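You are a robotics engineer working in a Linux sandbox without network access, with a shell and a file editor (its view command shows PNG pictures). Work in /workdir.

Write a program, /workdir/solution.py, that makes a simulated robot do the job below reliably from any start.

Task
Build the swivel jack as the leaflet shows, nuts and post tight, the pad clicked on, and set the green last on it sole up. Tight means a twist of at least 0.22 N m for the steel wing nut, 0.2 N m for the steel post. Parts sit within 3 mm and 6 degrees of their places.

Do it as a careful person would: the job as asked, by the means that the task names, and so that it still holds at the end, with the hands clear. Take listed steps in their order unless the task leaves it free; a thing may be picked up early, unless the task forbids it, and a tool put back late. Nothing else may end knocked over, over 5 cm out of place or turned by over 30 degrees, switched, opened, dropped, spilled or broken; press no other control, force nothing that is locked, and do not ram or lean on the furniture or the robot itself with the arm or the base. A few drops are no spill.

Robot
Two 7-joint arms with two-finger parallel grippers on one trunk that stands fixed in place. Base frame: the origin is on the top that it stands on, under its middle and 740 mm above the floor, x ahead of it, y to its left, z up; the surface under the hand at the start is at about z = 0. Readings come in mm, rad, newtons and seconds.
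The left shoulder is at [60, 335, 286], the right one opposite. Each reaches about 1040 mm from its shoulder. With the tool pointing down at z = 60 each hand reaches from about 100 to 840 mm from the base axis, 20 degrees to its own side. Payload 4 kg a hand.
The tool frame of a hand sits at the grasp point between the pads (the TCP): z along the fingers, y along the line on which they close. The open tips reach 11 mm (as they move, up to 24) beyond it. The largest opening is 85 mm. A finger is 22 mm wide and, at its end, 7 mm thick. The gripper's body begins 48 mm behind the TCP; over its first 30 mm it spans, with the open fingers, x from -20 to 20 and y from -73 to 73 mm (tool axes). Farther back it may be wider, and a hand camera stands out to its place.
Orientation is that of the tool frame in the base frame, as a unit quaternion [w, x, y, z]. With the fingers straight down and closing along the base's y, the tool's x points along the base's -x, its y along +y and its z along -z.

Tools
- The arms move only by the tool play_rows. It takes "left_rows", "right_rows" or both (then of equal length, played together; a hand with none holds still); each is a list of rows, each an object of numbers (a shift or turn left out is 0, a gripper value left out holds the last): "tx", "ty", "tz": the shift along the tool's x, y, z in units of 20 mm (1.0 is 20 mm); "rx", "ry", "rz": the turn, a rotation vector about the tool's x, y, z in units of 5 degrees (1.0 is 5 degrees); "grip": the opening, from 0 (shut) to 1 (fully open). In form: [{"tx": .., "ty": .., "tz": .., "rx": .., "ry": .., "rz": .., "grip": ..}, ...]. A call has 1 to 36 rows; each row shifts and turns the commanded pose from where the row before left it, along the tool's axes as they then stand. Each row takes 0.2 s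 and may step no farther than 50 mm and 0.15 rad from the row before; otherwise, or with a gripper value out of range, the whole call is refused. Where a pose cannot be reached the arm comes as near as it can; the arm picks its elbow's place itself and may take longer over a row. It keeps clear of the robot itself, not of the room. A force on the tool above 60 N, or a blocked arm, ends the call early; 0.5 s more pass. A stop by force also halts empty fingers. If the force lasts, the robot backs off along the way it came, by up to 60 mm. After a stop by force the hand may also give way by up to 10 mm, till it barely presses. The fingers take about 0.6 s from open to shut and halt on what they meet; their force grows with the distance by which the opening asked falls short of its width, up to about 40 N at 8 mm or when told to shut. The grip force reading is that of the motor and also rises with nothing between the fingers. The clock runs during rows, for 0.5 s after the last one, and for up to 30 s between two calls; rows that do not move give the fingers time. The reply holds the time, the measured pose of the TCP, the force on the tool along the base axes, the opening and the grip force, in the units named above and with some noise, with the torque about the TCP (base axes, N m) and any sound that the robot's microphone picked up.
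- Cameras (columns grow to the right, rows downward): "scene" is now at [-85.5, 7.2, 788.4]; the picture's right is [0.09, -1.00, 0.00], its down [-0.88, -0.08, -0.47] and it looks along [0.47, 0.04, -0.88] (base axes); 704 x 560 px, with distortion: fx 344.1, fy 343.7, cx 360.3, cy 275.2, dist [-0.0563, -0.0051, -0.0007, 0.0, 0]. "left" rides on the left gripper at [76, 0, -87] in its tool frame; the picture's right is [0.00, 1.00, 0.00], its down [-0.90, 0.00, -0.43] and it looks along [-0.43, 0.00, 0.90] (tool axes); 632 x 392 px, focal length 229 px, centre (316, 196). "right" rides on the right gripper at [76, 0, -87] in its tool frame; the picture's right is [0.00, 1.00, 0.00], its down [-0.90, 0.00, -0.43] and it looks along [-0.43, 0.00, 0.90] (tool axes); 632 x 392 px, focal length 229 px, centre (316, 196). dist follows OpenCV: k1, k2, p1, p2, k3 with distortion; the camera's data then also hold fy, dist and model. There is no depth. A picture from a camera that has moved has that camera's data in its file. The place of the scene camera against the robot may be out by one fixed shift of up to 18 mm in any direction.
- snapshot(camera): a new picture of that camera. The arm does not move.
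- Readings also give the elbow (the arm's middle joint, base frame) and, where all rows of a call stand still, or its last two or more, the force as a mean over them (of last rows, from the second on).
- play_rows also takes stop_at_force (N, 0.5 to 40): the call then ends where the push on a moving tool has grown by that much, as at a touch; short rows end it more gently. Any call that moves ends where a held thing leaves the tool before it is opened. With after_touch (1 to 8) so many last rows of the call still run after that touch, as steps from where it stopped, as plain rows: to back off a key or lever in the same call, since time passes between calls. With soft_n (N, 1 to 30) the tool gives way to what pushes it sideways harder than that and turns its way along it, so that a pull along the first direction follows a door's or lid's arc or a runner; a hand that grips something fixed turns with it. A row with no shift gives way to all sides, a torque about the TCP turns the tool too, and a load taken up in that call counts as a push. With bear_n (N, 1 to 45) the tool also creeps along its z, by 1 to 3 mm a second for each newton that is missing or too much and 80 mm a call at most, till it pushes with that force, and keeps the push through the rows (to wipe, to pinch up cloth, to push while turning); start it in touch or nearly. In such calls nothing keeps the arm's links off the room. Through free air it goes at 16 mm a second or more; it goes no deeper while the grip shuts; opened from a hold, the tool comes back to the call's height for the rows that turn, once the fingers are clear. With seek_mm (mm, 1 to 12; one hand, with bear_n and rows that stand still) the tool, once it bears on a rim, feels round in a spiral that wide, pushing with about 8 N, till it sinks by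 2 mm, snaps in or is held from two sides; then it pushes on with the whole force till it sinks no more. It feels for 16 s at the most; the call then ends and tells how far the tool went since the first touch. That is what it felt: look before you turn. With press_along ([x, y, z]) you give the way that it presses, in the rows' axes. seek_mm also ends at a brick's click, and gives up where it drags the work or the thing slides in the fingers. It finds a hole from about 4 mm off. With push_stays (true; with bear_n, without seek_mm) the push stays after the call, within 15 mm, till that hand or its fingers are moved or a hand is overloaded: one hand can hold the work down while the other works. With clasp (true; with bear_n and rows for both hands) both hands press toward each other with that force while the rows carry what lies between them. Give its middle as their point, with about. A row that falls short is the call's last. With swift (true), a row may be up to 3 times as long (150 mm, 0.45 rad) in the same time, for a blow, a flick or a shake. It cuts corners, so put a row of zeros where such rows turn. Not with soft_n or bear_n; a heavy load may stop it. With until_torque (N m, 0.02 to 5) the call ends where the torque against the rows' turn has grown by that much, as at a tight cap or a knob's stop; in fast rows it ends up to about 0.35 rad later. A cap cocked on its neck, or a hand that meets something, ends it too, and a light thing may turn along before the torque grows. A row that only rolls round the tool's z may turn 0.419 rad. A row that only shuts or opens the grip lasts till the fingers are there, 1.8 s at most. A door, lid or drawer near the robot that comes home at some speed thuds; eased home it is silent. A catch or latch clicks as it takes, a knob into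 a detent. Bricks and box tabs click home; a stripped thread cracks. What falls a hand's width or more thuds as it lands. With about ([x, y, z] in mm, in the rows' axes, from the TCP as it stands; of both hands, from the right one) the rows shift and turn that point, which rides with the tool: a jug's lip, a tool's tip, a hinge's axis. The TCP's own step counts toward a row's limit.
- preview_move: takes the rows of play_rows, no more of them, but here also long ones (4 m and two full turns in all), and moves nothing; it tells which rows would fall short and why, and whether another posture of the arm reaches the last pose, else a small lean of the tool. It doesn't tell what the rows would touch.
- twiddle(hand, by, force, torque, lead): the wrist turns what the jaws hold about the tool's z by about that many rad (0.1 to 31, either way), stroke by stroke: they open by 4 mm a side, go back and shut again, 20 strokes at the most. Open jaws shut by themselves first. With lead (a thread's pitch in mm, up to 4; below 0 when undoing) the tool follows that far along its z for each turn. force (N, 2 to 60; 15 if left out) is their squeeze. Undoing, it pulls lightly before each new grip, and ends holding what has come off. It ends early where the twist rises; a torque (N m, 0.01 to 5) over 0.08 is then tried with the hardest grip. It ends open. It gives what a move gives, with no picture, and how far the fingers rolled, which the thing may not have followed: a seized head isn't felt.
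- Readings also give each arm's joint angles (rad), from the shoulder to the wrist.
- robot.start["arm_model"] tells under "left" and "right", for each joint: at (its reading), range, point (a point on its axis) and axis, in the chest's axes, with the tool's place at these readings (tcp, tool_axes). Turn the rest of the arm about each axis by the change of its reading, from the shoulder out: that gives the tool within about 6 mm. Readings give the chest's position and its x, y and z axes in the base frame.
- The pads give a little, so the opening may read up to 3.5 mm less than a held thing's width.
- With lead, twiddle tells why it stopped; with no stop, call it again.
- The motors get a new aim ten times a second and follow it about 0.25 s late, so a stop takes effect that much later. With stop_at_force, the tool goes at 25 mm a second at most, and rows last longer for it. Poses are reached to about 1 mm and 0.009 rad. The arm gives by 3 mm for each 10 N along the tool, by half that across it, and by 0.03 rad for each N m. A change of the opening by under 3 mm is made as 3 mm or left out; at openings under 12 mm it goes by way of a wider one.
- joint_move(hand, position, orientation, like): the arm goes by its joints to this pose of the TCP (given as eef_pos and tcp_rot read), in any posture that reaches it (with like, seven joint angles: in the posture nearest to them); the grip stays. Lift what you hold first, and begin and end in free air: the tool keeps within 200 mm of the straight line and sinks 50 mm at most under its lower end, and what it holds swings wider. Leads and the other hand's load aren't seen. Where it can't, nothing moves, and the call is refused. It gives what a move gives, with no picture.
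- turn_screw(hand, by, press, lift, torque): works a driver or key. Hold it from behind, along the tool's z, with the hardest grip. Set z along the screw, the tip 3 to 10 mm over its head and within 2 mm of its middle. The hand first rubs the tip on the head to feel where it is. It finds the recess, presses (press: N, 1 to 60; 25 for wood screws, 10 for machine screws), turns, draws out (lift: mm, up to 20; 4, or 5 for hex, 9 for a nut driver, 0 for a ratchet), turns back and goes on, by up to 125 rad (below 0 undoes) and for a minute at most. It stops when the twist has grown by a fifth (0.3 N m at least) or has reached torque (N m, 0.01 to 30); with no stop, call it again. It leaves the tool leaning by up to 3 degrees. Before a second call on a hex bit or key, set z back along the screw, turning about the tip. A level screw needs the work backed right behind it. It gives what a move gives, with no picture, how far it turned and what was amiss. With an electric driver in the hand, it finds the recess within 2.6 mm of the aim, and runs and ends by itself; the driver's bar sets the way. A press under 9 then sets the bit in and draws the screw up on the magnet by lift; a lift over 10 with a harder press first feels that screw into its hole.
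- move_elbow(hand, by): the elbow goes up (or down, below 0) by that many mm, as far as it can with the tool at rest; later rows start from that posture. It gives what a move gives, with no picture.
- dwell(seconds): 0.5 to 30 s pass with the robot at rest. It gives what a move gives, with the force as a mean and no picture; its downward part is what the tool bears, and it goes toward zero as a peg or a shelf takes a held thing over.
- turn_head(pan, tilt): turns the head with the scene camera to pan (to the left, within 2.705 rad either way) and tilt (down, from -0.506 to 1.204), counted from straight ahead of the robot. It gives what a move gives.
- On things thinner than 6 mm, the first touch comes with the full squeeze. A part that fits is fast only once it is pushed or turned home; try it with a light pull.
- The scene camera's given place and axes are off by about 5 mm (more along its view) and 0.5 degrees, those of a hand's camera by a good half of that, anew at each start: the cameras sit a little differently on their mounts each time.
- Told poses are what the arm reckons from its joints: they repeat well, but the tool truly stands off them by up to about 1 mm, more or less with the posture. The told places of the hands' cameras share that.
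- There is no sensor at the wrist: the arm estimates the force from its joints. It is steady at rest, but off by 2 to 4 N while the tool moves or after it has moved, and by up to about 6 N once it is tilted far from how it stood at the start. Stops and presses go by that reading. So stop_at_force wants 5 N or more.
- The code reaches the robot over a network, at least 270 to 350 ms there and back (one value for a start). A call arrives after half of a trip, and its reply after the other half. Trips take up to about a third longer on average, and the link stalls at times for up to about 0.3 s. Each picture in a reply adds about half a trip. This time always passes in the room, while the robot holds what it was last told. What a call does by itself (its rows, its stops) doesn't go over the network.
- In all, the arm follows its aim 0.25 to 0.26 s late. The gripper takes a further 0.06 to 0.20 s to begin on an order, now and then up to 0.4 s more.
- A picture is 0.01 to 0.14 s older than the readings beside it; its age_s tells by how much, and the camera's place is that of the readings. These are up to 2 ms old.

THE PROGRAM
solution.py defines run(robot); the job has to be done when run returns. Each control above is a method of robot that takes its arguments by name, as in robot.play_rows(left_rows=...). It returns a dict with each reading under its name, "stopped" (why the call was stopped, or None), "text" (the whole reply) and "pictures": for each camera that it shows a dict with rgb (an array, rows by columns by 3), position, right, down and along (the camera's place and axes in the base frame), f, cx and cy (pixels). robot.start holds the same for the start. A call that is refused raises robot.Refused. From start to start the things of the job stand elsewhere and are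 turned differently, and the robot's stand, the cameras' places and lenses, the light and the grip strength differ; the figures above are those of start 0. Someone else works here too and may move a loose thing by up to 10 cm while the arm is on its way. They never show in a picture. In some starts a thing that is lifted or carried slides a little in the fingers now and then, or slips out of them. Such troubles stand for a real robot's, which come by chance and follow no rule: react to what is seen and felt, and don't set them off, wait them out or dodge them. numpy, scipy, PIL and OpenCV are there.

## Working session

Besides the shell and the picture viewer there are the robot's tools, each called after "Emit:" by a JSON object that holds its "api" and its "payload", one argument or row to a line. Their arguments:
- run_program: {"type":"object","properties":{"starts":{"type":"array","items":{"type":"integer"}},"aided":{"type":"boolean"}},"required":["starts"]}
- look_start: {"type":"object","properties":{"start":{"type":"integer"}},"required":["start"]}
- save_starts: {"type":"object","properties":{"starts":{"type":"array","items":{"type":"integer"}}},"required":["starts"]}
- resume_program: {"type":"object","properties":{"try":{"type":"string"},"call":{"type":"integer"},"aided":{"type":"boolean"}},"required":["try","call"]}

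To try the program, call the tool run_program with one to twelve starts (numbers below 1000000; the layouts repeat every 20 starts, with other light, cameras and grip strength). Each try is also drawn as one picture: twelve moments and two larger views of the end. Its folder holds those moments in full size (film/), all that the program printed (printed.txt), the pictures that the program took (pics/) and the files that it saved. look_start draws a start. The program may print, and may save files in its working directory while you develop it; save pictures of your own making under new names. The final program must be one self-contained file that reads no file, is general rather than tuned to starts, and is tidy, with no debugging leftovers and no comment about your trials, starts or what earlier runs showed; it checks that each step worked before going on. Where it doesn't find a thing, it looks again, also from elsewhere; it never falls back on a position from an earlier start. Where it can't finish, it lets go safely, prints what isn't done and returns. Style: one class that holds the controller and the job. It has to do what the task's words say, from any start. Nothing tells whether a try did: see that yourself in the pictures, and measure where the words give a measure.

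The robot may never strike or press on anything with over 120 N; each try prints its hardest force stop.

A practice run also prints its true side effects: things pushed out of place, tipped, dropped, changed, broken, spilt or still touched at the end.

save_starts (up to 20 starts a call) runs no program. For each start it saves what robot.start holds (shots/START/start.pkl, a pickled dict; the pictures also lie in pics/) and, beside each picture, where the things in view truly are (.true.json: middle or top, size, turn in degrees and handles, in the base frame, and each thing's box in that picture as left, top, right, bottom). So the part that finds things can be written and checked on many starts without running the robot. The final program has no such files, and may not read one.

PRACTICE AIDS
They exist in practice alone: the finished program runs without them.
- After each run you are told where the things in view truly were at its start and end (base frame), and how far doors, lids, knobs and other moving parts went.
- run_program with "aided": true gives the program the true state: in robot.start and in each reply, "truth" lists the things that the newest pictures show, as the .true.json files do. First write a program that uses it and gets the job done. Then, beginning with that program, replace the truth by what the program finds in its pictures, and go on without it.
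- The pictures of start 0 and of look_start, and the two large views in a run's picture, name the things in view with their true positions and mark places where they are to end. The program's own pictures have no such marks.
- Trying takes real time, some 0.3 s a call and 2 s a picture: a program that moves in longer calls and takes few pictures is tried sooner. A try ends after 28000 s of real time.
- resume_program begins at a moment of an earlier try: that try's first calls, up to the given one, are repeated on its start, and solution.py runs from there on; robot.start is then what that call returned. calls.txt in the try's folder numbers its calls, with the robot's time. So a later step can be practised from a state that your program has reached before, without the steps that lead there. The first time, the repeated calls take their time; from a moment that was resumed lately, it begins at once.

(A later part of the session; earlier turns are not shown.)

```bash
cd /workdir; cat src/g_class.py
```

```text
class JackBuilder:
    """The controller for both arms, and the job. A step that cannot be done raises RuntimeError."""

    def __init__(self, robot):
        self.robot, self.reading = robot, robot.start
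        self.mount = {camera: np.eye(4) for camera in (*HANDS, "scene")}
        self.wood = {}
        self.fixtures = [(TRUNK, np.eye(4))]
        self.bed, self.things = None, []
        self.held = dict.fromkeys(HANDS)
        self.aimed = {hand: self.tool(hand) for hand in HANDS}
        self.shunned, self.snapped = [], False

    # ------------------------------------------------------------ readings and moves

    def tool(self, hand):
        turn = Rotation.from_quat(np.roll(self.reading[hand + "_tcp_rot"], -1))
        return pose(self.reading[hand + "_eef_pos"], turn.as_matrix())

    def width(self, hand):
        return self.reading[hand + "_gripper_width"]

    def force(self, hand):
        return np.array(self.reading[hand + "_wrist_force"])

    def call(self, control, **arguments):
        """Runs a control of the robot; returns why it was stopped or refused, if it was."""
        try:
            self.reading = getattr(self.robot, control)(**arguments)
        except self.robot.Refused as refusal:
            return f"refused: {refusal}"
        if "hand" in arguments:
            self.aimed[arguments["hand"]] = self.tool(arguments["hand"])
        self.snapped |= "snap" in str(self.reading.get("heard"))
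        return self.reading["stopped"]

    def follow(self, hand, way, opening=None, **options):
        """Moves the tool through the poses and keeps track of the commanded one, on which rows build."""
        for first in range(0, len(way), 36):
            leg = [self.aimed[hand], *way[first:first + 36]]
            rows = rows_through(leg)
            if opening is not None:
                rows[0]["grip"] = float(np.clip(opening / FULLY_OPEN, 0, 1))
            stopped = self.call("play_rows", **{hand + "_rows": rows}, **options)
            stopped = stopped or "out of reach" in self.reading["text"] and "out of reach"
            now = self.tool(hand)
            if stopped and "on the row's line" in stopped:
                self.aimed[hand] = min((T for A, B in zip(leg, leg[1:]) for T in between(A, B, 0.2, 0.5)),
                                       key=lambda T: sum(gap(T, now)))
            elif "bear_n" in options and not stopped:
                drawn = now if "seek_mm" in options else leg[-1]
                self.aimed[hand] = shifted(drawn, ((now - drawn)[2, 3] - GIVE * self.force(hand)[2]) * UP)
            elif stopped or max(gap(leg[-1], now)) > 25:
                self.aimed[hand] = now
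            else:
                free = not options and max(gap(leg[0], leg[-1])) > 8
                self.aimed[hand] = part_way(leg[-1], now, 0.4 * free)
            if stopped:
                return stopped
        return None

    def glide(self, hand, goal, step=20.0, **options):
        return self.follow(hand, between(self.aimed[hand], goal, step), **options)

    def rise(self, hand, by, step=20.0):
        return self.glide(hand, shifted(self.aimed[hand], by * UP), step)

    def set_opening(self, hand, width):
        self.follow(hand, [self.aimed[hand]], width)

    def obstacles(self, *but):
        return self.fixtures + [(thing.shape, thing.T) for thing in self.things
                                if thing.hand is None and not any(thing is other for other in but)]

    def room(self, hand, T, enough):
        """The clearance of the hand, with what it holds, if it stood at T."""
        others, thing, other = self.obstacles(), self.held[hand], partner(hand)
        others.append((hand_shape(self.width(other)), self.tool(other)))
        if self.held[other]:
            others.append((self.held[other].shape, self.tool(other) @ self.held[other].in_hand))
        least = clearance(hand_shape(self.width(hand)), T, others, enough)
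        return min(least, clearance(thing.shape, T @ thing.in_hand, others, enough)) if thing else least

    def routes(self, hand, goal):
        """Clear ways to the goal, the lowest first."""
        start, heavy = self.aimed[hand], self.held[hand] and self.held[hand].shape.radius > 100
        at_ends = min(self.room(hand, T, 30) for T in (start, goal))
        at_ends = min(at_ends - 1, 0.7 * at_ends)
        heights = 0, *max(start[2, 3], goal[2, 3]) + np.array([0, 35, 70, 120, 180, 250])
        for erect, height, detour in product((True, False), heights, (0, 130)):
            way = course(hand, start, goal, height, detour, (25.0, 5.0) if heavy else (45.0, 8.0), erect)
            if all(strain_at(hand, T) < np.inf and self.room(hand, T, 21) >= min(20, at_ends + min(
                    np.linalg.norm((T - end)[:2, 3]) for end in (start, goal)) / 8) for T in way[1:]):
                yield way

    def in_reach(self, hand, way):
        """Whether the arm, from its present posture, follows the whole way."""
        stride = -(-len(way) // 36)
        rows = rows_through([*way[:-1:stride], way[-1]])
        try:
            return "every row is in reach" in self.robot.preview_move(**{hand + "_rows": rows})["text"]
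        except self.robot.Refused:
            return False

    def go(self, hand, goal, then=(), opening=None):
        for way in islice(self.routes(hand, goal), 3):
            if self.in_reach(hand, [*way, goal, *then]):
                return not self.follow(hand, way[1:] or way, opening) and max(gap(self.tool(hand), goal)) < 5
        return False

    def travel(self, hand, goal, then=(), opening=None):
        """Goes through free air to the goal, in a posture that also reaches the poses `then`."""
        self.untwist(hand, 2.3)
        self.raise_elbow(hand)
        return (self.go(hand, goal, then, opening) or self.unroll(hand) and self.go(hand, goal, then, opening)
                or self.untwist(hand, 1.4) and self.go(hand, goal, then, opening))

    def unroll(self, hand):
        """Turns a wrist that is near the end of its roll back toward the middle."""
        roll = self.reading[hand + "_joint angles"][6] * (1 if hand == "left" else -1)
        way = rolled(self.aimed[hand], -75 * np.sign(roll), 15)
        return abs(roll) > 2.2 and all(self.room(hand, T, 11) > 10 for T in way) and not self.follow(hand, way)

    def raise_elbow(self, hand, beyond=80):
        """Lifts an elbow that has swung far to the side."""
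        way = unit(wrist_of(self.tool(hand)) - SHOULDERS[hand])
        elbow = self.reading[hand + "_elbow"] - SHOULDERS[hand]
        out = elbow - elbow @ way * way
        sunk = np.linalg.norm(out) * np.hypot(*way[:2]) - out[2]
        if sunk > beyond:
            self.call("move_elbow", hand=hand, by=float(sunk))

    def untwist(self, hand, beyond):
        """Brings an arm whose shoulder or wrist is wound up beyond that angle back into its plain posture.

        The joints are moved where the upper arm is nearly upright and the wrist nearly straight.
        """
        joints = self.reading[hand + "_joint angles"]
        if max(abs(joints[0]), abs(joints[2]), abs(joints[4]) + 0.7 * (joints[5] < 0)) < beyond:
            return False
        T = parked(hand, 550, 330, -42)
        joints, strain = postures(hand, T)
        return (self.go(hand, T) or self.go(hand, parked(hand))) and not self.call(
            "joint_move", hand=hand, position=T[:3, 3].tolist(), like=joints[strain.argmin()].tolist(),
            orientation=np.roll(Rotation.from_matrix(T[:3, :3]).as_quat(), 1).tolist())

    def park(self, hand):
        if gap(self.tool(hand), parked(hand))[0] > 30 and self.travel(hand, parked(hand)):
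            if self.untwist(hand, 1.8):
                self.go(hand, parked(hand))
            self.raise_elbow(hand, 30)

    def make_way(self, hand):
        self.park(partner(hand))

    # ------------------------------------------------------------ looking

    def view_of(self, camera, picture):
        rgb, centre = np.ascontiguousarray(picture["rgb"]), np.array([picture["cx"], picture["cy"]]) - 0.5
        axes = np.column_stack([picture["right"], picture["down"], picture["along"]])
        told = pose(picture["position"], Rotation.from_matrix(axes).as_matrix())
        if "dist" in picture:
            lens = np.array([[picture["f"], 0, centre[0]], [0, picture["f"], centre[1]], [0, 0, 1]])
            rgb = cv2.undistort(rgb, lens, np.array(picture["dist"], float))
        view = Record(told=told, T=told @ self.mount[camera], f=picture["f"], centre=centre, chroma=chroma(rgb),
                      tones=cv2.GaussianBlur(np.sqrt(rgb.astype(np.float32) / 255), (0, 0), 0.6))
        fingers = np.zeros(rgb.shape[:2], np.uint8)
        if camera in HANDS:
            paint(fingers, hand_shape(self.width(camera)).in_view, self.tool(camera), view, value=1)
        view.free = cv2.dilate(fingers, np.ones((5, 5), np.uint8)) == 0
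        if camera not in self.wood:
            self.wood[camera] = wood_tint(view)
        view.colours = colours_of(view.chroma - self.wood[camera])
        return view

    def look(self, camera):
        return self.view_of(camera, self.robot.snapshot(camera=camera)["pictures"][camera])

    def look_at(self, hand, point, yaws=None, distance=270.0, leans=(-20, 0, -35, 15)):
        """A view of the point from one of these sides, or None if the hand gets to none."""
        now = yaw_between(pointing_down(0), self.tool(hand))
        options = []
        for (i, yaw), (k, lean) in product(enumerate(yaws or now + np.array([0, 30, -30, 60, -60, 100, -100, 180])),
                                           enumerate(leans)):
            T = viewing(point, yaw, lean, distance)
            options.append((strain_at(hand, T) + 0.3 * i + 0.3 * k + 9 * (abs(winding(hand, T)) > 155), T))
        options = [T for cost, T in sorted(options, key=lambda option: option[0])
                   if cost < np.inf and self.room(hand, T, 25) >= 25]
        for T in options[:3]:
            if self.travel(hand, T, opening=None if self.held[hand] else FULLY_OPEN):
                return self.look(hand)
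        return None

    def pinpoint(self, hand, shape, T, view, others):
        """The shape's pose near T in this view, and the camera's own share in it.

        That share turns with the hand, so a second view after a quarter turn tells it from the true place.
        """
        start, first, slack = self.aimed[hand], self.tool(hand), (2, 2, 0.01, 0.01, 0.01, 0.01)
        T = fit(shape, T, [view], slack, (4, 3, 2, 2), others())
        sides = [twisted(start, 0, turn * UP, T[:3, 3]) for turn in (90, -90)]
        if not any(self.go(hand, side) for side in sorted(sides, key=lambda side: abs(winding(hand, side)))):
            return T, np.zeros(3)
        second = fit(shape, T, [self.look(hand)], slack, (4, 3, 2, 2), others())
        turn = spin(yaw_between(first, self.tool(hand)))[:2, :2]
        share = np.r_[np.linalg.solve(np.eye(2) - turn, (T - second)[:2, 3]), 0]
        self.go(hand, start)
        return T, share * (np.linalg.norm(share) < 3.5)

    def floor_under(self, points, margin=0.0, sunk=False):
        """The height of the bench, the board or whatever else bears at each point."""
        level = np.zeros(len(points))
        plates = [(thing.shape, thing.T) for thing in self.things if thing.built and thing.name in PLATES]
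        for shape, T in plates + self.fixtures[1:3 if sunk else 4]:
            piece = shape.solids[0]
            local = apply(inverse(T), points) * (1, 1, 0) + piece.corners.mean(0) * UP
            level = np.maximum(level, (distance_to(piece, local) < margin) * (T[2, 3] + piece.corners[:, 2].max()))
        return level

    def settled(self, shape, T):
        """T lowered or raised until the shape rests on what is under it."""
        points = apply(T, shape.skin)
        in_holder = shape is KINDS["brass pin"] and tilt_of(T) < 10
        return shifted(T, (self.floor_under(points, -1.0, in_holder) - points[:, 2]).max() * UP)

    def likeness(self, shape, T, views, others):
        """How well colour and edges in the views speak for the shape at T, from 0 to 1."""
        colour = [colour_match(shape, T, view, evidence_of(view, shape.colour, others), 1)[0] for view in views]
        return np.mean(colour) * edge_support(shape, T, views, others) if views else 0.0

    def showing(self, shape, T, views, others, count=3):
        """The nearest of the views that show most of the shape."""
        points = apply(T, shape.skin[::7])
        scored = [(np.linalg.norm(view.T[:3, 3] - T[:3, 3]) / share ** 2, view) for view in views
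                  for share in [unhidden(view, points, others).mean()] if share > 0.45]
        return [view for _, view in sorted(scored, key=lambda pair: pair[0])[:count]]

    def measure(self, shape, T, views, others, thorough=False):
        """The likeness and the pose of a loose part near T: flat on its floor, or else leaning."""
        flat, others = T, in_the_way(shape, T, views, others)
        for reaches in ((6, 4), (3, 2, 2)):
            flat = self.settled(shape, self.levelled(shape, flat))
            flat = fit(shape, flat, views, (9, 9, 0.1, 0.1, 0.1, 20), reaches, others)
        found = [(1.1 * self.likeness(shape, flat, views, others), flat)]
        if len(views) > 1:
            starts = [T]
            if thorough:
                starts += [self.settled(shape, twisted(flat, 0, spin(way)[:3, 0] * lean * 25 / max(25, shape.radius / 2),
                                                       apply(flat, shape.middle)))
                           for way in range(0, 360, 90) for lean in (28, 58)]
            for start in starts:
                leaning = fit(shape, start, views, (9, 9, 6, 20, 20, 20), (7, 5, 4, 3, 2, 2), others)
                resting = self.settled(shape, leaning)
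                if gap(resting, leaning)[0] < 3.5 and gap(self.levelled(shape, leaning), leaning)[1] > 4:
                    found.append((self.likeness(shape, leaning, views, others), resting))
        return max(found, key=lambda pair: pair[0])

    @staticmethod
    def levelled(shape, T):
        """T tipped into the nearest way in which the shape rests on a flat floor."""
        ups = [T[:3, :3] @ pose(turn=rest)[2, :3] for rest in shape.rests]
        if not shape.period:
            across = unit(UP - T[2, 2] * T[:3, 2])
            ups = [pose(turn=rest)[2, 2] * T[:3, 2] + abs(pose(turn=rest)[2, 0]) * across for rest in shape.rests]
        elif shape.period == 180:
            ups += [T[:3, :3] @ (pose(turn=rest)[2, :3] * (-1, -1, 1)) for rest in shape.rests]
        return twisted(T, 0, tip_over(max(ups, key=lambda up: up[2]), UP), apply(T, shape.middle))

    def guesses(self, shape, view, evidence, pixel):
        """The likeliest resting poses of the shape over a patch of its colour."""
        found = []
        for rest in shape.rests:
            span = shape.period if rest == UPRIGHT else 180 if shape.reversible else 360
            for yaw in range(0, max(span, 1), 20 if shape.radius < 40 else 10):
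                T = spin(yaw) @ pose(turn=rest)
                body = shape.solids[0].corners.mean(0)
                for _ in range(2):
                    centre = apply(T, body)
                    T = self.settled(shape, shifted(T, on_level(view, pixel, centre[2]) - centre))
                centre = apply(T, body)
                at, depth = project(view, centre)
                score, shift = colour_match(shape, T, view, evidence, int(min(shape.radius, 30) * view.f / depth))
                found.append((score, shifted(T, on_level(view, at + shift, centre[2]) - centre)))
        return [T for score, T in sorted(found, key=lambda pair: -pair[0])[:2] if score > 0.3]

    def candidates(self, names, views, others):
        """Likely poses of parts of one colour, best first, as (likeness in one view, name, pose)."""
        patches, tried, found = [], [], []
        for view in views:
            evidence = evidence_of(view, KINDS[names[0]].colour, others)
            for pixel, area in blobs(view, evidence):
                at = on_level(view, pixel, 20)
                if 50 < area < 30000 and (np.abs(at[:2] - (300, 110)) < (360, 640)).all():
                    patches.append((np.linalg.norm(at - view.T[:3, 3]) / area ** 0.25, at, area, pixel, view, evidence))
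        for _, at, area, pixel, view, evidence in sorted(patches, key=lambda patch: patch[0]):
            if sum(np.linalg.norm(at - earlier) < 25 for earlier in tried) < 2:
                tried.append(at)
                for name in dict.fromkeys(names):
                    shape = KINDS[name]
                    for T in self.guesses(shape, view, evidence, pixel) if 0.1 < area / shape.radius ** 2 < 7 else ():
                        T = fit(shape, T, [view], (9, 9, 0.1, 0.1, 0.1, 20), (5, 3, 2))
                        score = colour_match(shape, T, view, evidence, 1)[0] * edge_support(shape, T, [view], others)
                        found.append((score, name, T))
        return sorted(found, key=lambda entry: -entry[0])

    def spot(self, names, views):
        """Adds the named parts to the known things wherever the views show them."""
        for colour in (GREEN, TEAL, RED, GOLD, GREY):
            wanted, others, patches = [name for name in names if KINDS[name].colour == colour], self.obstacles(), []
            for score, name, T in self.candidates(wanted, views, others) if wanted else ():
                shape, at = KINDS[name], apply(T, KINDS[name].middle)
                rivals = [patch for patch in patches if np.linalg.norm(patch.at - at) < 20 + shape.radius / 3]
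                seen = self.showing(shape, T, views, others) if score > shape.least / 3 else []
                if seen and len(rivals) < 3 and not any(patch.score > max(0.4, 1.5 * score) for patch in rivals):
                    score, T = self.measure(shape, T, seen, others)
                    patches.append(Record(name=name, shape=shape, T=T, at=at, views=seen, score=score))
            for patch in sorted(patches, key=lambda patch: -patch.score):
                taken = any(distance_to(piece, apply(inverse(thing.T), patch.at)) < 5 for thing in self.things
                            if thing.hand is None and not thing.built for piece in thing.shape.solids)
                if patch.name in wanted and patch.score > patch.shape.least / 3 and not taken:
                    if patch.score < 0.35:
                        patch.score, patch.T = self.measure(patch.shape, patch.T, patch.views, others, True)
                    if patch.score > patch.shape.least:
                        wanted.remove(patch.name)
                        self.things = [thing for thing in self.things if thing.name != patch.name or thing.score]
                        self.things.append(Record(**vars(patch), hand=None, built=False))

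    def missing(self):
        known = [thing.name for thing in self.things if thing.score]
        return [name for name in KINDS for _ in range(1 + (name in PAIRS) - known.count(name))]

    def find_bed(self, view):
        """The bed's pose from the patch of its size and colour, or None."""
        evidence, found = evidence_of(view, GREY, ()), [(0.12, None)]
        for pixel, area in blobs(view, evidence):
            if 15000 < area < 70000:
                turns = [shifted(spin(yaw), on_level(view, pixel, BED_LEVEL + 10) - 10 * UP) for yaw in range(0, 180, 10)]
                T = max(turns, key=lambda T: colour_match(BED, T, view, evidence)[0])
                for end in (0, 180):
                    T = fit(BED, T @ spin(end), [view], (30, 30, 0.1, 0.1, 0.1, 10), (12, 8, 5, 3, 2))
                    label = project(view, apply(T, [(x, -58, 10) for x in range(50, 112, 4)]))[0]
                    shine = cv2.remap(view.tones, *label.T[:, None].astype(np.float32), cv2.INTER_LINEAR).mean()
                    found.append((self.likeness(BED, T, [view], ()) + 0.2 * (shine - 0.7), T))
        return max(found, key=lambda pair: pair[0])[1]

    def set_out(self, T):
        """Lays out the bed and what stands around it."""
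        self.bed = Record(name="bed", shape=BED, T=T, score=1.0, hand=None, built=True)
        self.things = [self.bed]
        board = shifted(T, (BOARD_TOP - BED_LEVEL) * UP)
        self.fixtures = [(TRUNK, np.eye(4))] + [(shape, board) for shape in (BOARD, RACK, HOLDER, LEAFLET, FLANNEL)]
```

```bash
cd /workdir; cat src/h_job.py src/k_build.py src/z_run.py
```

```text
    def survey(self):
        """Finds the bed, calibrates both hand cameras on it and notes where the parts lie."""
        T = self.find_bed(self.view_of("scene", self.robot.start["pictures"]["scene"]))
        for hand, y in product(HANDS, (100, 300, -100)):
            if T is None:
                self.make_way(hand)
                view = self.look_at(hand, (300, y, 20), distance=380)
                T = self.find_bed(view) if view else None
        if T is None:
            raise RuntimeError("the bed plate was not found")
        self.set_out(T)
        views = []
        for hand, side, nearest in (("right", 1, -130), ("left", -1, -30)):
            self.make_way(hand)
            lookouts = [(260 * side, 150, 180, 300), (260 * side, nearest, 180, 300), (20 * side, 0, 180 + 85 * side, 250),
                        (0, 20 - 70 * side, 180, 280), (0, 0, 180 - 85 * side, 250)]
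            seen = [self.look_at(hand, apply(T, (x, y, 0)), [yaw, yaw - 25, yaw + 25], distance)
                    for x, y, yaw, distance in lookouts]
            seen = [view for view in seen if view]
            if len(seen) < 3:
                raise RuntimeError(f"the {hand} hand does not get over the bed plate")
            starts = [T] + [place for place in map(self.find_bed, seen[-3:]) if place is not None]
            starts.append(part_way(starts[-1], starts[min(1, len(starts) - 1)], 0.5))
            T = max((calibrate(BED, start, seen) for start in starts), key=lambda fitted: fitted.support).T
            self.mount[hand] = calibrate(BED, T, seen).mount
            if edge_support(BED, T, seen) < 0.25:
                raise RuntimeError(f"the {hand} camera does not see the bed plate clearly")
            self.set_out(T)
            views += seen
        self.spot(self.missing(), views)

    def loose(self, name, near=None):
        """A loose part of that name; it is searched for from more and more places if none is known."""
        spots = [apply(self.bed.T, (x, y, 0)) for x in (300, 100, -120, -330, 480, -500) for y in (170, 20, -140)]
        if near is not None:
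            spots = 2 * [np.r_[near[:2], 15]] + sorted(spots, key=lambda spot: np.linalg.norm(spot - near))
        views = []
        for number, spot in enumerate([None, *spots]):
            if spot is not None:
                hand = "left" if spot[1] > 150 else "right"
                self.make_way(hand)
                view = self.look_at(hand, spot, list(180 + (-1) ** number * np.array([40, 0, 80, -40])), 250)
                views = (views + [view] * (view is not None))[-3:]
                self.spot(self.missing(), views)
            found = [thing for thing in self.things if thing.name == name and not thing.built]
            if found:
                return max(found, key=lambda thing: thing.score)
        raise RuntimeError(f"the {name} was not found")

    def knows(self, thing):
        return any(thing is other for other in self.things)

    def forget(self, thing):
        self.things = [other for other in self.things if other is not thing]

    def confirm(self, thing, view):
        """Measures a loose thing again with a new view. False if it is no longer there."""
        shape, others, views = thing.shape, self.obstacles(thing), [view, *thing.views[:2]]
        T = fit(shape, thing.T, [view], (3, 3, 0.5, 1, 1, 5), (6, 4, 3, 2), others)
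        score, T = self.measure(shape, T, views, others)
        if score < 0.3:
            score, T = self.measure(shape, T, views, others, True)
        fresh = self.likeness(shape, T, [view], others)
        if fresh < 0.35 and shape.radius < 40:  # it may have rolled since the earlier views
            pixel = project(view, apply(T, shape.solids[0].corners.mean(0)))[0]
            for start in self.guesses(shape, view, evidence_of(view, shape.colour, others), pixel):
                rival, place = self.measure(shape, start, [view], others)
                if rival > max(1.35 * fresh, shape.least):
                    score, fresh, T, views = rival, rival / 1.35, place, [view]
        if fresh < 0.7 * shape.least and edge_support(shape, T, [view], others) < 0.27:
            return False
        thing.T, thing.score, thing.views = T, max(score, 0.01), views
        return True

    def review(self, view, target):
        """Checks the loose things around the target in a new view, and finds again those that have moved.

        A bystander that is neither confirmed nor found elsewhere stays an obstacle, with a score of 0.
        """
        around = [thing for thing in self.things if not thing.built and thing.hand is None and thing is not target
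                  and gap(thing.T, target.T)[0] < 110 + thing.shape.radius
                  and unhidden(view, apply(thing.T, thing.shape.skin[::7]), self.obstacles(thing)).mean() > 0.8]
        doubted = [thing for thing in (*around, target) if not self.confirm(thing, view)]
        for thing in doubted:
            self.forget(thing)
        self.spot(self.missing(), [view])
        for thing in doubted:
            if thing is not target and thing.name in self.missing():
                thing.score = 0.0
                self.things.append(thing)

    # ------------------------------------------------------------ choosing a grip

    def aliases(self, thing):
        """The poses that describe the thing for a grip: a round one with its x downhill, a lying nut unrolled."""
        shape, poses = thing.shape, [thing.T]
        if shape.reversible:
            poses.append(thing.T @ pose(2 * shape.middle * UP, UPSIDE_DOWN))
            poses = [T for T in poses if T[2, 2] > -0.3]
        if not shape.period:
            return [T @ spin(heading(-T[2, :3]) if tilt_of(T) > 1 else -heading(T[:3, 0])) for T in poses]
        if thing.name == "wing nut" and tilt_of(thing.T) > 60:
            return [T @ spin(heading(T[2, :3]) - 90) for T in poses]
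        return poses

    def grips(self, thing, place):
        """Ways to hold the thing clear of its floor and its seat, as (cost, its pose, the tool in its frame, width)."""
        shape, seat = thing.shape, place.seats()[0]
        under = apply(seat, shape.corners)[:, 2].min() + 2.0 - place.drop
        for T, hold in product(self.aliases(thing), shape.holds):
            line, later, tip = T @ hold.frame, seat @ hold.frame, finger_tip(hold.width)
            lying = tilt_of(line) > 60
            tips = box((-11, 11), np.outer((-1, 1), (hold.width / 2, hold.width / 2 + 15)).ravel(), (tip,))
            for yaw, lean, offset in product(range(0, 360, hold.step), LEANS, (0, 5, -5)):
                grip = pointing_down(yaw, lean) @ pose((offset, 0, (15 if lying else hold.depth) - tip))
                slant, seat_slant = slant_of(line @ grip), slant_of(later @ grip)
                if slant > (hold.slant if lying else 57) or seat_slant > place.slant or offset and (lying or not lean):
                    continue
                if lying:  # the fingers' lowest corner goes under the middle of the line
                    corner = apply(grip, tips[apply(line @ grip, tips)[:, 2].argmin()])
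                    grip = shifted(grip, -corner[2] * min(1, slant / 30) * UP)
                for where, floor in ((later, under), (line, None)):
                    points = apply(where @ grip, tips)
                    floor = self.floor_under(points, 1) + 1 if floor is None else floor
                    way = unit(where[2, :3] - where[2, :3] @ grip[:3, 1] * grip[:3, 1])
                    grip = shifted(grip, way * max(0, *floor - points[:, 2]) / max(0.3, where[2, :3] @ way))
                along = apply(inverse(grip), np.outer(np.linspace(-0.5, 0.5, 21), hold.length * UP))
                held = ((np.abs(along[:, 0]) < 10) & (along[:, 2] < tip)).mean() * hold.length
                if held > 2.2:
                    cost = (seat_slant / 30) ** 2 + (slant / 40) ** 2 + 5 / held + abs(offset) / 25
                    cost += 6 * abs((line @ grip)[2, 1]) * lying + 2 * (hold is not shape.holds[0])
                    yield cost, T, hold.frame @ grip, hold.width

    def shun(self, hand, T):
        self.shunned.append((hand, T))

    def wariness(self, hand, T):
        """A cost for poses like those at which this hand has failed before, or with the wrist where it was then."""
        return sum(1.2 * (np.array(gap(T, failed)) < (25, 20)).all() + 0.7 * (np.linalg.norm(wrist_of(T) - wrist_of(failed)) < 40)
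                   for other, failed in self.shunned if other == hand)

    def fits_at(self, hand, T, opening, others, rises=(0, 12, 30, 55)):
        """Whether the open hand comes down to T without touching anything."""
        return all(clearance(hand_shape(opening), shifted(T, rise * UP), others, 3) > 0.6 for rise in rises)

    def landing(self, hand, thing, place, grip, width, start):
        """The best of the place's seats for this grip, as (cost, the thing's pose there), or None."""
        options, others = [], self.obstacles(thing)
        for seat, yaw in product(place.seats(), range(0, 360, place.keyed or 15)):
            seat = pose(seat[:3, 3], (spin(yaw) @ seat)[:3, :3])
            T = shifted(seat @ grip, place.drop * UP)
            cost = strain_at(hand, T, shifted(T, (place.entry + 40) * UP), *rolled(T, place.sweep, 120))
            cost += abs(winding(hand, T) - place.sweep / 2) / 30 if place.sweep else overwound(hand, T)
            options.append((cost + abs(unwound(hand, start, T)) / 200 + self.wariness(hand, T), seat, T))
        for cost, seat, T in sorted(options, key=lambda option: option[0]):
            if cost < 5 and self.fits_at(hand, T, width + 7, others) and clearance(
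                    thing.shape, shifted(seat, (place.entry + 2) * UP), others, 3) > -1 and all(
                    clearance(hand_shape(width), shifted(S, 30 * UP), self.fixtures[:1], 30) > 18
                    for S in (T, *rolled(T, place.sweep, 45))):
                return cost, seat
        return None

    def plans(self, thing, place):
        """Grips with which one hand can both take the thing and put it in its place, the best first."""
        options, others, landings, ready = [], self.obstacles(thing), {}, []
        for (cost, T, grip, width), hand in product(self.grips(thing, place), HANDS):
            at = T @ grip
            cost += abs(unwound(hand, self.tool(hand), at)) / 200 + gap(self.tool(hand), at)[0] / 500
            options.append((cost + overwound(hand, at), hand, T, grip, width))
        for cost, hand, T, grip, width in sorted(options, key=lambda option: option[0]):
            while ready and ready[0].cost < cost + 0.3:
                yield ready.pop(0)
            at = T @ grip
            cost += strain_at(hand, at, shifted(at, 60 * UP)) + self.wariness(hand, at)
            key = hand, *grip[2].round(2), round(heading(grip[:3, 1])) * bool(place.keyed)
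            if cost == np.inf or landings.get(key, True) is None:
                continue
            spare = next((spare for spare in (18, 11, 6) if self.fits_at(
                hand, at, min(width + spare, FULLY_OPEN), [*others, (thing.shape, T)])), None)
            if spare is not None and self.fits_at(hand, at, width + 2, others, (0.5,)):
                landings[key] = self.landing(hand, thing, place, grip, width, at)
                if landings[key] is not None:
                    ready.append(Record(cost=cost + landings[key][0] + (18 - spare) / 10, hand=hand, at=at, grip=grip,
                                        width=width, opening=width + spare, seat=landings[key][1]))
                    ready.sort(key=lambda plan: plan.cost)
        yield from ready

    # ------------------------------------------------------------ picking up and putting in

    def hover(self, hand, T, least):
        """T raised by at least that much, and until the hand is well clear of everything."""
        poses = [shifted(T, rise * UP) for rise in least + np.arange(0, 121, 10)]
        return max(poses, key=lambda T: min(12, round(self.room(hand, T, 13) / 2) * 2))

    def rehearsed(self, plan, place):
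        """Whether the arm, as it now stands, can go on to the grip and from there to the seat."""
        goal = plan.seat @ plan.grip
        over = shifted(goal, (place.entry + 40) * UP)
        return self.in_reach(plan.hand, [self.aimed[plan.hand], plan.at, *course(
            plan.hand, self.aimed[plan.hand], over, over[2, 3], pace=(90, 30)), goal, *rolled(goal, place.sweep, 60)])

    def approach(self, thing, place):
        """Brings a hand over the thing and measures it from there. Returns the plan, or None if there is none."""
        from_above = False
        for _ in range(8):
            plan = next(self.plans(thing, place), None)
            if plan is None:
                return None
            hand, view = plan.hand, None
            self.make_way(hand)
            if slant_of(plan.at) > 25 and not from_above:
                yaw = yaw_between(pointing_down(0), upright(plan.at))
                view = self.look_at(hand, apply(thing.T, thing.shape.middle), [yaw, yaw + 40, yaw - 40], 190, (0, -15))
            elif self.travel(hand, self.hover(hand, plan.at, 65), [plan.at], FULLY_OPEN):
                view = self.look(hand)
            else:
                self.shun(hand, plan.at)
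            from_above = True
            if view is not None:
                self.review(view, thing)
                if not self.knows(thing):
                    return None
                plan = next((plan for plan in islice(self.plans(thing, place), 6) if plan.hand == hand and (
                    gap(plan.at, self.tool(hand))[1] < 13 and np.hypot(*(plan.at - self.tool(hand))[:2, 3]) < 15)), None)
                if plan and self.rehearsed(plan, place):
                    plan.pinpointed = place.fine and slant_of(plan.at) < 15
                    if plan.pinpointed:
                        T, share = self.pinpoint(hand, thing.shape, thing.T, view, lambda: self.obstacles(thing))
                        plan.at = shifted(plan.at, (T - thing.T)[:3, 3] - share)
                    return plan
                if plan:
                    self.shun(hand, plan.seat @ plan.grip)
        return None

    def meeting_place(self):
        """In the air between the arms, with the last on its side and its sole toward the right hand."""
        seats = [pose((450, y, 300), (-90, 0, 0)) @ spin(yaw) @ pose((45, 0, -55)) for y in (90, 20, 160) for yaw in (0, 180)]
        return self.place(lambda: seats, keyed=360, drop=50, slant=180)

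    def hand_over(self, plan, place):
        """Passes the last to the other hand, which takes it by the sole. Returns the seat for that grip, or None."""
        giver, taker, thing = plan.hand, partner(plan.hand), self.held[plan.hand]
        if not self.travel(giver, plan.seat @ inverse(thing.in_hand)) or not self.holding(giver):
            return None
        views = [self.look(giver)]
        T = fit(thing.shape, self.tool(giver) @ thing.in_hand, views, (3, 3, 3, 3, 3, 3), (8, 6, 4, 3, 2))
        options = []
        for yaw in (0, 180):
            grip = pose((-28, 0, 14), (0, 0, yaw))
            landing = self.landing(taker, thing, place, grip, WAIST, T @ grip)
            if landing:
                options.append((landing[0] + strain_at(taker, T @ grip) + overwound(taker, T @ grip), grip, landing[1]))
        if not options:
            return None
        _, grip, seat = min(options, key=lambda option: option[0])
        if not self.travel(taker, T @ grip @ pose((0, 0, -80)), [T @ grip], FULLY_OPEN):
            return None
        T = fit(thing.shape, T, [*views, self.look(taker)], (3, 3, 3, 3, 3, 3), (8, 6, 4, 3, 2))
        self.glide(taker, T @ grip, 5, stop_at_force=10)
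        self.set_opening(taker, 0)
        if abs(self.width(taker) - WAIST) > 8:
            self.set_opening(taker, FULLY_OPEN)
            self.glide(taker, self.aimed[taker] @ pose((0, 0, -80)))
            return None
        self.held[giver] = None
        self.note_held(taker, thing, inverse(self.tool(taker)) @ T, self.look(taker))
        self.set_opening(giver, FULLY_OPEN)
        self.glide(giver, self.aimed[giver] @ pose((0, 0, -70)))
        T = fit(thing.shape, T, [self.look(giver)], (3, 3, 0.7, 1.5, 1.5, 1.5), (8, 6, 4, 3, 2), axes=T[:3, :3])
        self.note_held(taker, thing, inverse(self.tool(taker)) @ T, self.look(taker))
        self.park(giver)
        return seat

    def rests_on_jack(self, last, hand, T):
        """Looks whether the last has stayed as it was set. It is not touched again once it has been let go."""
        view = self.look_at(hand, apply(T, last.shape.middle), distance=300) or self.look(hand)
        last.T = fit(last.shape, T, [view], (3, 3, 1.5, 1.5, 1.5, 3), (8, 6, 4, 3, 2))
        if max(gap(last.T, T)) > 6 or self.likeness(last.shape, last.T, [view], ()) < last.shape.least:
            raise RuntimeError("the last was not seen to sit on the jack")
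        last.built, last.on_bed = True, inverse(self.bed.T) @ last.T
        return True

    def set_last(self, place):
        near = None
        for _ in range(3):
            thing, plan = self.fetch("last", self.meeting_place(), near)
            seat = self.hand_over(plan, place)
            if seat is not None and self.deliver(partner(plan.hand), seat, place):
                return thing
            near = apply(thing.T, thing.shape.middle)
        raise RuntimeError("the last could not be set on the jack")

    def build(self):
        """The leaflet's steps, in its order."""
        self.survey()
        bed, screwed = self.bed, dict(slant=1, sweep=180, drop=7.5, fine=True, fix=self.screw_on)
        self.fit_part("index block", self.place_on(bed, INDEX, 0, 10, 12, keyed=180))
        foot = self.fit_part("spindle foot", self.place_on(bed, SPINDLE, 0, 10, 24, keyed=180))
        studs = [self.thread_tip(bed, SPINDLE, y, STUD_TOP) for y in (-STUD, STUD)]
        for stud in studs:
            self.fit_part("washer", self.place_on(stud, 0, 0, 20, 13, drop=10.7, fine=True, fix=self.start_in))
        for stud in studs:
            self.fit_part("wing nut", self.place_on(stud, 0, 0, 24, 9, **screwed))
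        self.fit_part("bearing ring", self.place_on(foot, 0, 0, 28, 39))
        arm = self.fit_part("swivel arm", self.place_on(foot, 0, 0, 36, 31, keyed=360))
        self.fit_part("collar", self.place_on(foot, 0, 0, 50, 17))
        self.fit_part("index pin", self.place_on(arm, INDEX - SPINDLE, 0, 20, 30, drop=20, fix=self.start_in,
                                                 finish=self.lock_arm))
        post = self.fit_part("post", self.place_on(self.thread_tip(foot, 0, 0, SPINDLE_TOP), 0, 0, 58, 8, **screwed))
        pin = self.fit_part("brass pin", self.place_on(post, 0, 0, 72, 14, fine=True))
        for name, z in (("sleeve", 50), ("spacer", 108), ("spacer", 118), ("saddle", 128)):
            saddle = self.fit_part(name, self.place_on(arm, ROD - SPINDLE, 0, z, 138 - z))
        self.fit_part("pad", self.place_on(saddle, 0, 0, 144, 6, fine=True, finish=self.click_on))
        sole_up = pose((-LAST_HOLE, 0, LAST_HEIGHT), (180, 0, 0))
        self.set_last(self.place_on(pin, 0, 0, 86, 28, sole_up, keyed=360, nearly=11, finish=self.rests_on_jack))

    def work(self):
        """Does the job as far as it can, says what is left of it, and clears the hands."""
        try:
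            self.build()
            print("The jack is built and the last sits on it." + " The pad was pressed but not heard to snap." * (not self.snapped))
        except Exception as trouble:
            built = [thing.name for thing in self.things if thing.built]
            left = [name for name in KINDS if built.count(name) < 1 + (name in PAIRS)]
            print(f"Stopped because {trouble}. Not fitted: {', '.join(left)}.")
        for hand in HANDS:
            self.put_down(hand)
            self.park(hand)


def run(robot):
    JackBuilder(robot).work()
```

```bash
cd /workdir; sed -n 1,300p src/i_put.py
```

```text
    def descend(self, hand, goal, opening):
        """Comes straight down to the goal with the fingers at that opening, unless they meet something."""
        start = self.aimed[hand]
        above = shifted(goal, (start[2, 3] - goal[2, 3] - 5) * UP)
        self.follow(hand, between(start, above, 5, 4) + between(above, goal, 5), opening, stop_at_force=9)

    def level_wings(self, nut, plan):
        """Rolls a lying wing nut under the fingertips until its wings are level, or it would turn over in the grip."""
        rolls_by = 8 * nut.T[2, 0] * unit(nut.T[:3, 0] * (1, 1, 0))
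        self.descend(plan.hand, shifted(plan.at, rolls_by / 2 + 10 * UP), 26)
        self.set_opening(plan.hand, plan.opening)
        plan.at = shifted(plan.at, 0.7 * rolls_by)

    def take(self, thing, plan):
        """Grips the thing as planned, looks how it sits in the fingers and lifts it. False if they do not find it."""
        hand = plan.hand
        if thing.name == "wing nut" and abs(tilt_of(thing.T) - 90) < 12:
            self.level_wings(thing, plan)
        self.descend(hand, plan.at, plan.opening)
        if self.height_over(hand, plan.at) < 3:
            slip = apply(inverse(self.tool(hand)), plan.at[:3, 3]) * (1, 0, 1)
            self.set_opening(hand, 0)
            if -5 < self.width(hand) - plan.width < 3:
                view, tool, planned = self.look(hand), self.tool(hand), shifted(inverse(plan.grip), slip)
                seen = inverse(tool) @ fit(thing.shape, tool @ planned, [view], (1.5, 1, 0.3, 0.2, 1, 0.3),
                                           (6, 4, 3, 2, 2), axes=tool[:3, :3])
                if plan.pinpointed and (np.array(gap(seen, planned)) < (2.5, 4)).all():
                    seen = shifted(planned, (0, (seen - planned)[1, 3], 0))
                thing.grip = plan.grip
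                self.note_held(hand, thing, seen, view)
                self.rise(hand, 40, 15)
                return self.holding(hand)
            self.set_opening(hand, plan.opening)
        self.shun(hand, plan.at)
        self.rise(hand, 60)
        return False

    def note_held(self, hand, thing, in_hand, view):
        thing.hand, thing.in_hand, thing.width, self.held[hand] = hand, in_hand, self.width(hand), thing
        thing.seems = self.seeming(hand, in_hand, view, (5, 4, 3, 2, 2))[1]

    def gripping(self, hand):
        return self.held[hand] is not None and abs(self.width(hand) - self.held[hand].width) < 4

    def holding(self, hand):
        """Whether the hand still holds its thing as it took it. One that has fallen is forgotten, to be found anew."""
        thing = self.held[hand]
        if thing and not self.gripping(hand):
            self.set_opening(hand, 0)
            if self.width(hand) < 2:
                thing.T, thing.hand, self.held[hand] = self.tool(hand) @ thing.in_hand, None, None
                self.forget(thing)
        return self.gripping(hand)

    def carried(self):
        return [(thing.shape, self.tool(hand) @ thing.in_hand) for hand, thing in self.held.items() if thing]

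    def seeming(self, hand, start, view, reaches):
        """The edge support and the pose in the hand that best fits the view, if the thing is free to slide."""
        shape, tool = self.held[hand].shape, self.tool(hand)
        T = fit(shape, tool @ start, [view], (5, 1, 5, 0.2, 8, 0.3), reaches, axes=tool[:3, :3])
        return edge_support(shape, T, [view]), inverse(tool) @ T

    def regard(self, hand, view):
        """Follows the held thing if the view shows that it has slid in the fingers since it was last seen."""
        thing = self.held[hand]
        support, seems = self.seeming(hand, thing.seems, view, (3, 2, 2))
        rival, elsewhere = self.seeming(hand, thing.seems, view, (14, 10, 7, 5, 4, 3, 2, 2))
        if rival > 0.05 + 1.2 * support:
            seems = elsewhere
        before, after = (apply(T, thing.shape.corners) for T in (thing.seems, seems))
        if np.linalg.norm(np.cross(unit(before - CAMERA), after - before), axis=1).mean() > 0.9:
            thing.in_hand, thing.seems = seems @ inverse(thing.seems) @ thing.in_hand, seems

    def move_bed(self, T):
        self.bed.T = T
        for thing in self.things:
            if thing.built and thing is not self.bed:
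                thing.T = T @ thing.on_bed

    def refit_bed(self, view):
        """Measures the bed again in a new view. False if it is not there."""
        others = self.obstacles(self.bed) + self.carried()
        level = pose((*self.bed.T[:2, 3], BED_LEVEL), (0, 0, heading(self.bed.T[:3, 0])))
        T = fit(BED, level, [view], (1.5, 1.5, 0.3, 0.01, 0.01, 0.3), (5, 3, 2, 2), others)
        if edge_support(BED, T, [view], others) < 0.3:
            far = fit(BED, level, [view], (15, 15, 0.3, 0.01, 0.01, 10), (24, 18, 12, 8, 5, 3, 2, 2), others)
            T = max((T, far), key=lambda T: edge_support(BED, T, [view], others) - 0.06 * (T is far))
        self.move_bed(T)
        return edge_support(BED, T, [view], others) > 0.2

    def refit(self, view, thing):
        """Measures a built part again where it sits on the bed. The swivel arm may have swung round."""
        if thing is self.bed:
            return
        shape, others, T = thing.shape, self.in_front_of(thing), self.bed.T @ thing.on_bed
        if thing.name == "swivel arm" and edge_support(shape, T, [view], others) < 0.2:
            T = T @ spin(max(range(-60, 61), key=lambda turn: edge_support(shape, T @ spin(turn), [view], others)
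                             - 0.08 * bool(turn)))
        thing.T = fit(shape, T, [view], (0.4, 0.4, 0.02, 0.01, 0.01, 0.5), (3, 2, 2), others)
        thing.on_bed = inverse(self.bed.T) @ thing.T

    def in_front_of(self, thing):
        return self.carried() + (self.obstacles(thing) if self.knows(thing) else [])

    def find_bed_again(self, hand):
        view = self.look_at(hand, self.bed.T[:3, 3], distance=330)
        T = self.find_bed(view) if view and not self.refit_bed(view) else None
        if T is not None:
            self.move_bed(T @ spin(180 * (gap(T, self.bed.T)[1] > 90)))

    def aim(self, hand, place, seat):
        """Looks at the held thing over its place. Returns the tool's pose that seats it, or None."""
        thing, base = self.held[hand], place.on
        goal = seat @ inverse(thing.in_hand)
        over = self.hover(hand, goal, place.entry + 36)
        if not self.travel(hand, over, [goal, *rolled(goal, place.sweep, 60)]) or not self.holding(hand):
            return None
        if not base:
            return goal
        view = self.look(hand)
        self.regard(hand, view)
        if thing.name == "last":  # it hides the jack from this hand's camera
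            view = self.look_at(partner(hand), base.T[:3, 3], [110, 140, 80], 280, (-50, -35))
            self.make_way(hand)
        if view and not self.refit_bed(view):
            self.find_bed_again(partner(hand) if thing.name == "last" else hand)
            return None
        if view:
            self.refit(view, base)
        if place.fine and slant_of(goal) < 15:
            forward = unit(self.tool(hand)[:3, 0] * (1, 1, 0))
            T, share = self.pinpoint(hand, base.shape, base.T, view, lambda: self.in_front_of(base))
            base.T = shifted(T, -(share @ forward) * forward)
        exact = place.seats()[0]
        turn = yaw_between(exact, self.tool(hand) @ thing.in_hand)
        if place.keyed:
            turn = place.keyed * round(turn / place.keyed)
        return pose(exact[:3, 3], (spin(turn) @ exact)[:3, :3]) @ inverse(thing.in_hand) if self.holding(hand) else None

    def centre(self, hand, goal):
        """Takes out what the tool is off sideways from the goal."""
        off = (goal - self.tool(hand))[:3, 3] * (1, 1, 0)
        if 0.25 < np.linalg.norm(off) < 2:
            self.glide(hand, shifted(self.aimed[hand], off))

    def lower(self, hand, goal, entry, end, force):
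        """Lowers the held thing until the tool is `end` above the goal or meets something."""
        if not self.glide(hand, shifted(goal, (entry + 3) * UP), 12):
            off = 0.5 * (goal - self.tool(hand))[:3, 3] * (1, 1, 0)
            inside, last = (shifted(goal, off + z * UP) for z in (max(entry - 4, end), end))
            self.follow(hand, between(self.aimed[hand], inside, 1.2) + between(inside, last, 5), stop_at_force=force)

    def height_over(self, hand, goal):
        return self.tool(hand)[2, 3] - goal[2, 3]

    def press(self, hand, force, **options):
        """Pushes straight down with that force."""
        return self.follow(hand, [self.aimed[hand]] * 3, bear_n=force,
                           press_along=(-self.aimed[hand][2, :3]).tolist(), **options)

    def slide_in(self, hand, place, goal):
        """Slides the held thing onto its shaft or into its hole, feeling for it if need be."""
        self.lower(hand, goal, place.entry, -0.7, 9)
        nearly = min(place.nearly, place.entry / 2)
        for width in (4, 6):
            if self.height_over(hand, goal) > nearly and self.holding(hand):
                self.rise(hand, 2)
                self.press(hand, 14, seek_mm=width)
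        return self.height_over(hand, goal) < nearly and self.holding(hand)

    def start_in(self, hand, place, goal):
        """Just starts the held thing in its hole or on its stud, from where it slides down by itself.

        Where it meets the rim it is lifted and tried a little aside, mostly in the direction that the camera tells worst.
        """
        axes = spin(heading(goal[:3, 1]))[:3, [1, 0]]
        for aside in ((0, 0), (1.6, 0), (-1.6, 0), (3.2, 0), (-3.2, 0), (0.8, 1.4), (-0.8, -1.4), (-0.8, 1.4), (0.8, -1.4)):
            spot = shifted(goal, axes @ aside)
            self.lower(hand, spot, place.entry, place.drop, 6)
            if not self.holding(hand):
                break
            if self.height_over(hand, spot) < (place.drop + place.entry) / 2 + 0.4:
                self.centre(hand, spot)
                return True
            self.rise(hand, place.entry + 4 - (self.aimed[hand] - spot)[2, 3])
        return False

    def set_down(self, hand, place, goal):
        self.lower(hand, goal, 4, place.drop / 2 - 0.5, 6)
        return self.holding(hand)

    def holds_fast(self, hand):
        """Whether the held thing withstands a light pull."""
        start = self.tool(hand)
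        for _ in range(5):
            if self.force(hand)[2] > -7 and self.height_over(hand, start) < 3.5:
                self.rise(hand, 2)
        fast = self.force(hand)[2] < -7 and self.holding(hand)
        self.rise(hand, GIVE * self.force(hand)[2] - self.height_over(hand, start))
        return fast

    def twist(self, hand):
        """The torque that the fingers were holding, found by opening them."""
        before = self.reading[hand + "_moment"][2]
        self.set_opening(hand, self.held[hand].width + 8)
        return before - self.reading[hand + "_moment"][2]

    def stroke(self, hand):
        """How far the tool can roll on from here, if it is then to roll back by half a turn; 0 if not at all."""
        start = self.aimed[hand]
        return next((angle for angle in (180, 165, 195, 150, 210, 120, 90, 60) if self.in_reach(
            hand, [start, *rolled(start, angle, 45), *rolled(start @ spin(angle), -180, 45)])), 0)

    def regrip(self, hand, thread):
        """Opens, rolls back by half a turn and grips again. Returns how far the next stroke can go, if at all."""
        start = pose(thread.at, upright(self.aimed[hand])[:3, :3])
        if self.follow(hand, [self.aimed[hand], start, *rolled(start, -180)], self.held[hand].width + 8):
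            return 0
        self.raise_elbow(hand, 130)
        if np.linalg.norm(self.tool(hand)[:3, 3] - thread.at) > 1.8:
            self.aimed[hand] = self.tool(hand)
            self.glide(hand, pose(thread.at, self.aimed[hand][:3, :3]))
        self.set_opening(hand, 0)
        return self.stroke(hand)

    def wind(self, hand, thread, angle, step, **options):
        """Turns the gripped thing clockwise along its thread. Returns the part of the angle that is left."""
        first = self.tool(hand)
        self.follow(hand, rolled(self.aimed[hand], angle, step), **options)
        done = (90 - yaw_between(first, self.tool(hand))) % 360 - 90
        thread.depth -= LEAD * done / 360
        if done > 140:
            thread.at[:2] += 0.4 * ((first + self.tool(hand))[:2, 3] / 2 - thread.at[:2])
        return angle - done

    def screw_on(self, hand, place, goal):
        """Starts the held thing on its thread, unless it is on it already, and tightens it."""
        thing, angle = self.held[hand], place.sweep
        hold = thing.shape.holds[0]
        thing.grip = pose((hold.frame[2, 3] - hold.depth + finger_tip(hold.width)) * UP, thing.grip[:3, :3])
        thread = Record(at=(goal @ thing.in_hand)[:3, 3] + (thing.grip[2, 3] + place.drop) * UP, depth=0)
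        if self.height_over(hand, goal) > place.entry + 10:
            self.lower(hand, goal, place.entry, 0, 7)
        else:
            angle = self.stroke(hand)
            if self.holds_fast(hand):
                return self.tighten(hand, thread, angle)
        for _ in range(3):
            if not (angle and self.holding(hand) and self.height_over(hand, goal) < place.entry + 4):
                break
            turning = rolled(self.aimed[hand] @ thing.in_hand, -angle, 10)
            self.follow(hand, [T @ inverse(thing.in_hand) for T in turning], bear_n=5)
            thread.depth = self.height_over(hand, goal)
            if self.gripping(hand) and self.holds_fast(hand):
                return self.tighten(hand, thread, 0)
            angle = self.gripping(hand) and self.regrip(hand, thread)
        if self.held[hand] and not self.gripping(hand):
            self.let_go(hand, 50)
        return False

    def tighten(self, hand, thread, left):
        """Runs the thing down its thread in half turns, slowly at the end, until it withstands the twist."""
        for _ in range(24):
            left = left if left > 10 else self.regrip(hand, thread)
            if not left or not self.gripping(hand):
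                break
            close = thread.depth < 3
            left = self.wind(hand, thread, left, 5 if close else 23, until_torque=0.4 if close else 0.7)
            if self.gripping(hand) and (left > 10 or self.reading["stopped"]):
                left, thread.depth = left - 4 + self.wind(hand, thread, 4, 2), 0
                if self.twist(hand) > TIGHT:
                    return True
                self.set_opening(hand, 0)
            if not self.gripping(hand):
                break
        self.let_go(hand, 50)
        return False

    def click_on(self, pad, hand, T):
        """Presses the pad onto its peg with the shut fingertips, harder and harder until it is heard to snap."""
        top = pose(apply(T, (0, 0, 12 + finger_tip(0))), upright(self.aimed[hand])[:3, :3])
        if not self.snapped:
            self.set_opening(hand, 0)
            self.lower(hand, top, 6, -3, 7)
            for force in (15, 28, 45):
                if not self.snapped:
                    self.press(hand, force)
            if not self.snapped:
                self.rise(hand, -2.5, 1)
            self.follow(hand, between(self.aimed[hand], shifted(top, 50 * UP), 15))
            self.set_opening(hand, 50)
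        return self.seated(pad, hand, T)

    def lock_arm(self, pin, hand, T):
        """Takes the index pin from above and swings the arm with it, until it sinks into the block's middle hole."""
        arm = next(thing for thing in self.things if thing.name == "swivel arm")
        home = pose((SPINDLE, 0, 36))
        grips = [(hand, pose((INDEX - SPINDLE, 0, 42 + finger_tip(18))) @ pointing_down(yaw)) for hand in HANDS for yaw in (0, 180)]
        grips.sort(key=lambda pair: strain_at(pair[0], arm.T @ pair[1]) + overwound(pair[0], arm.T @ pair[1])
```

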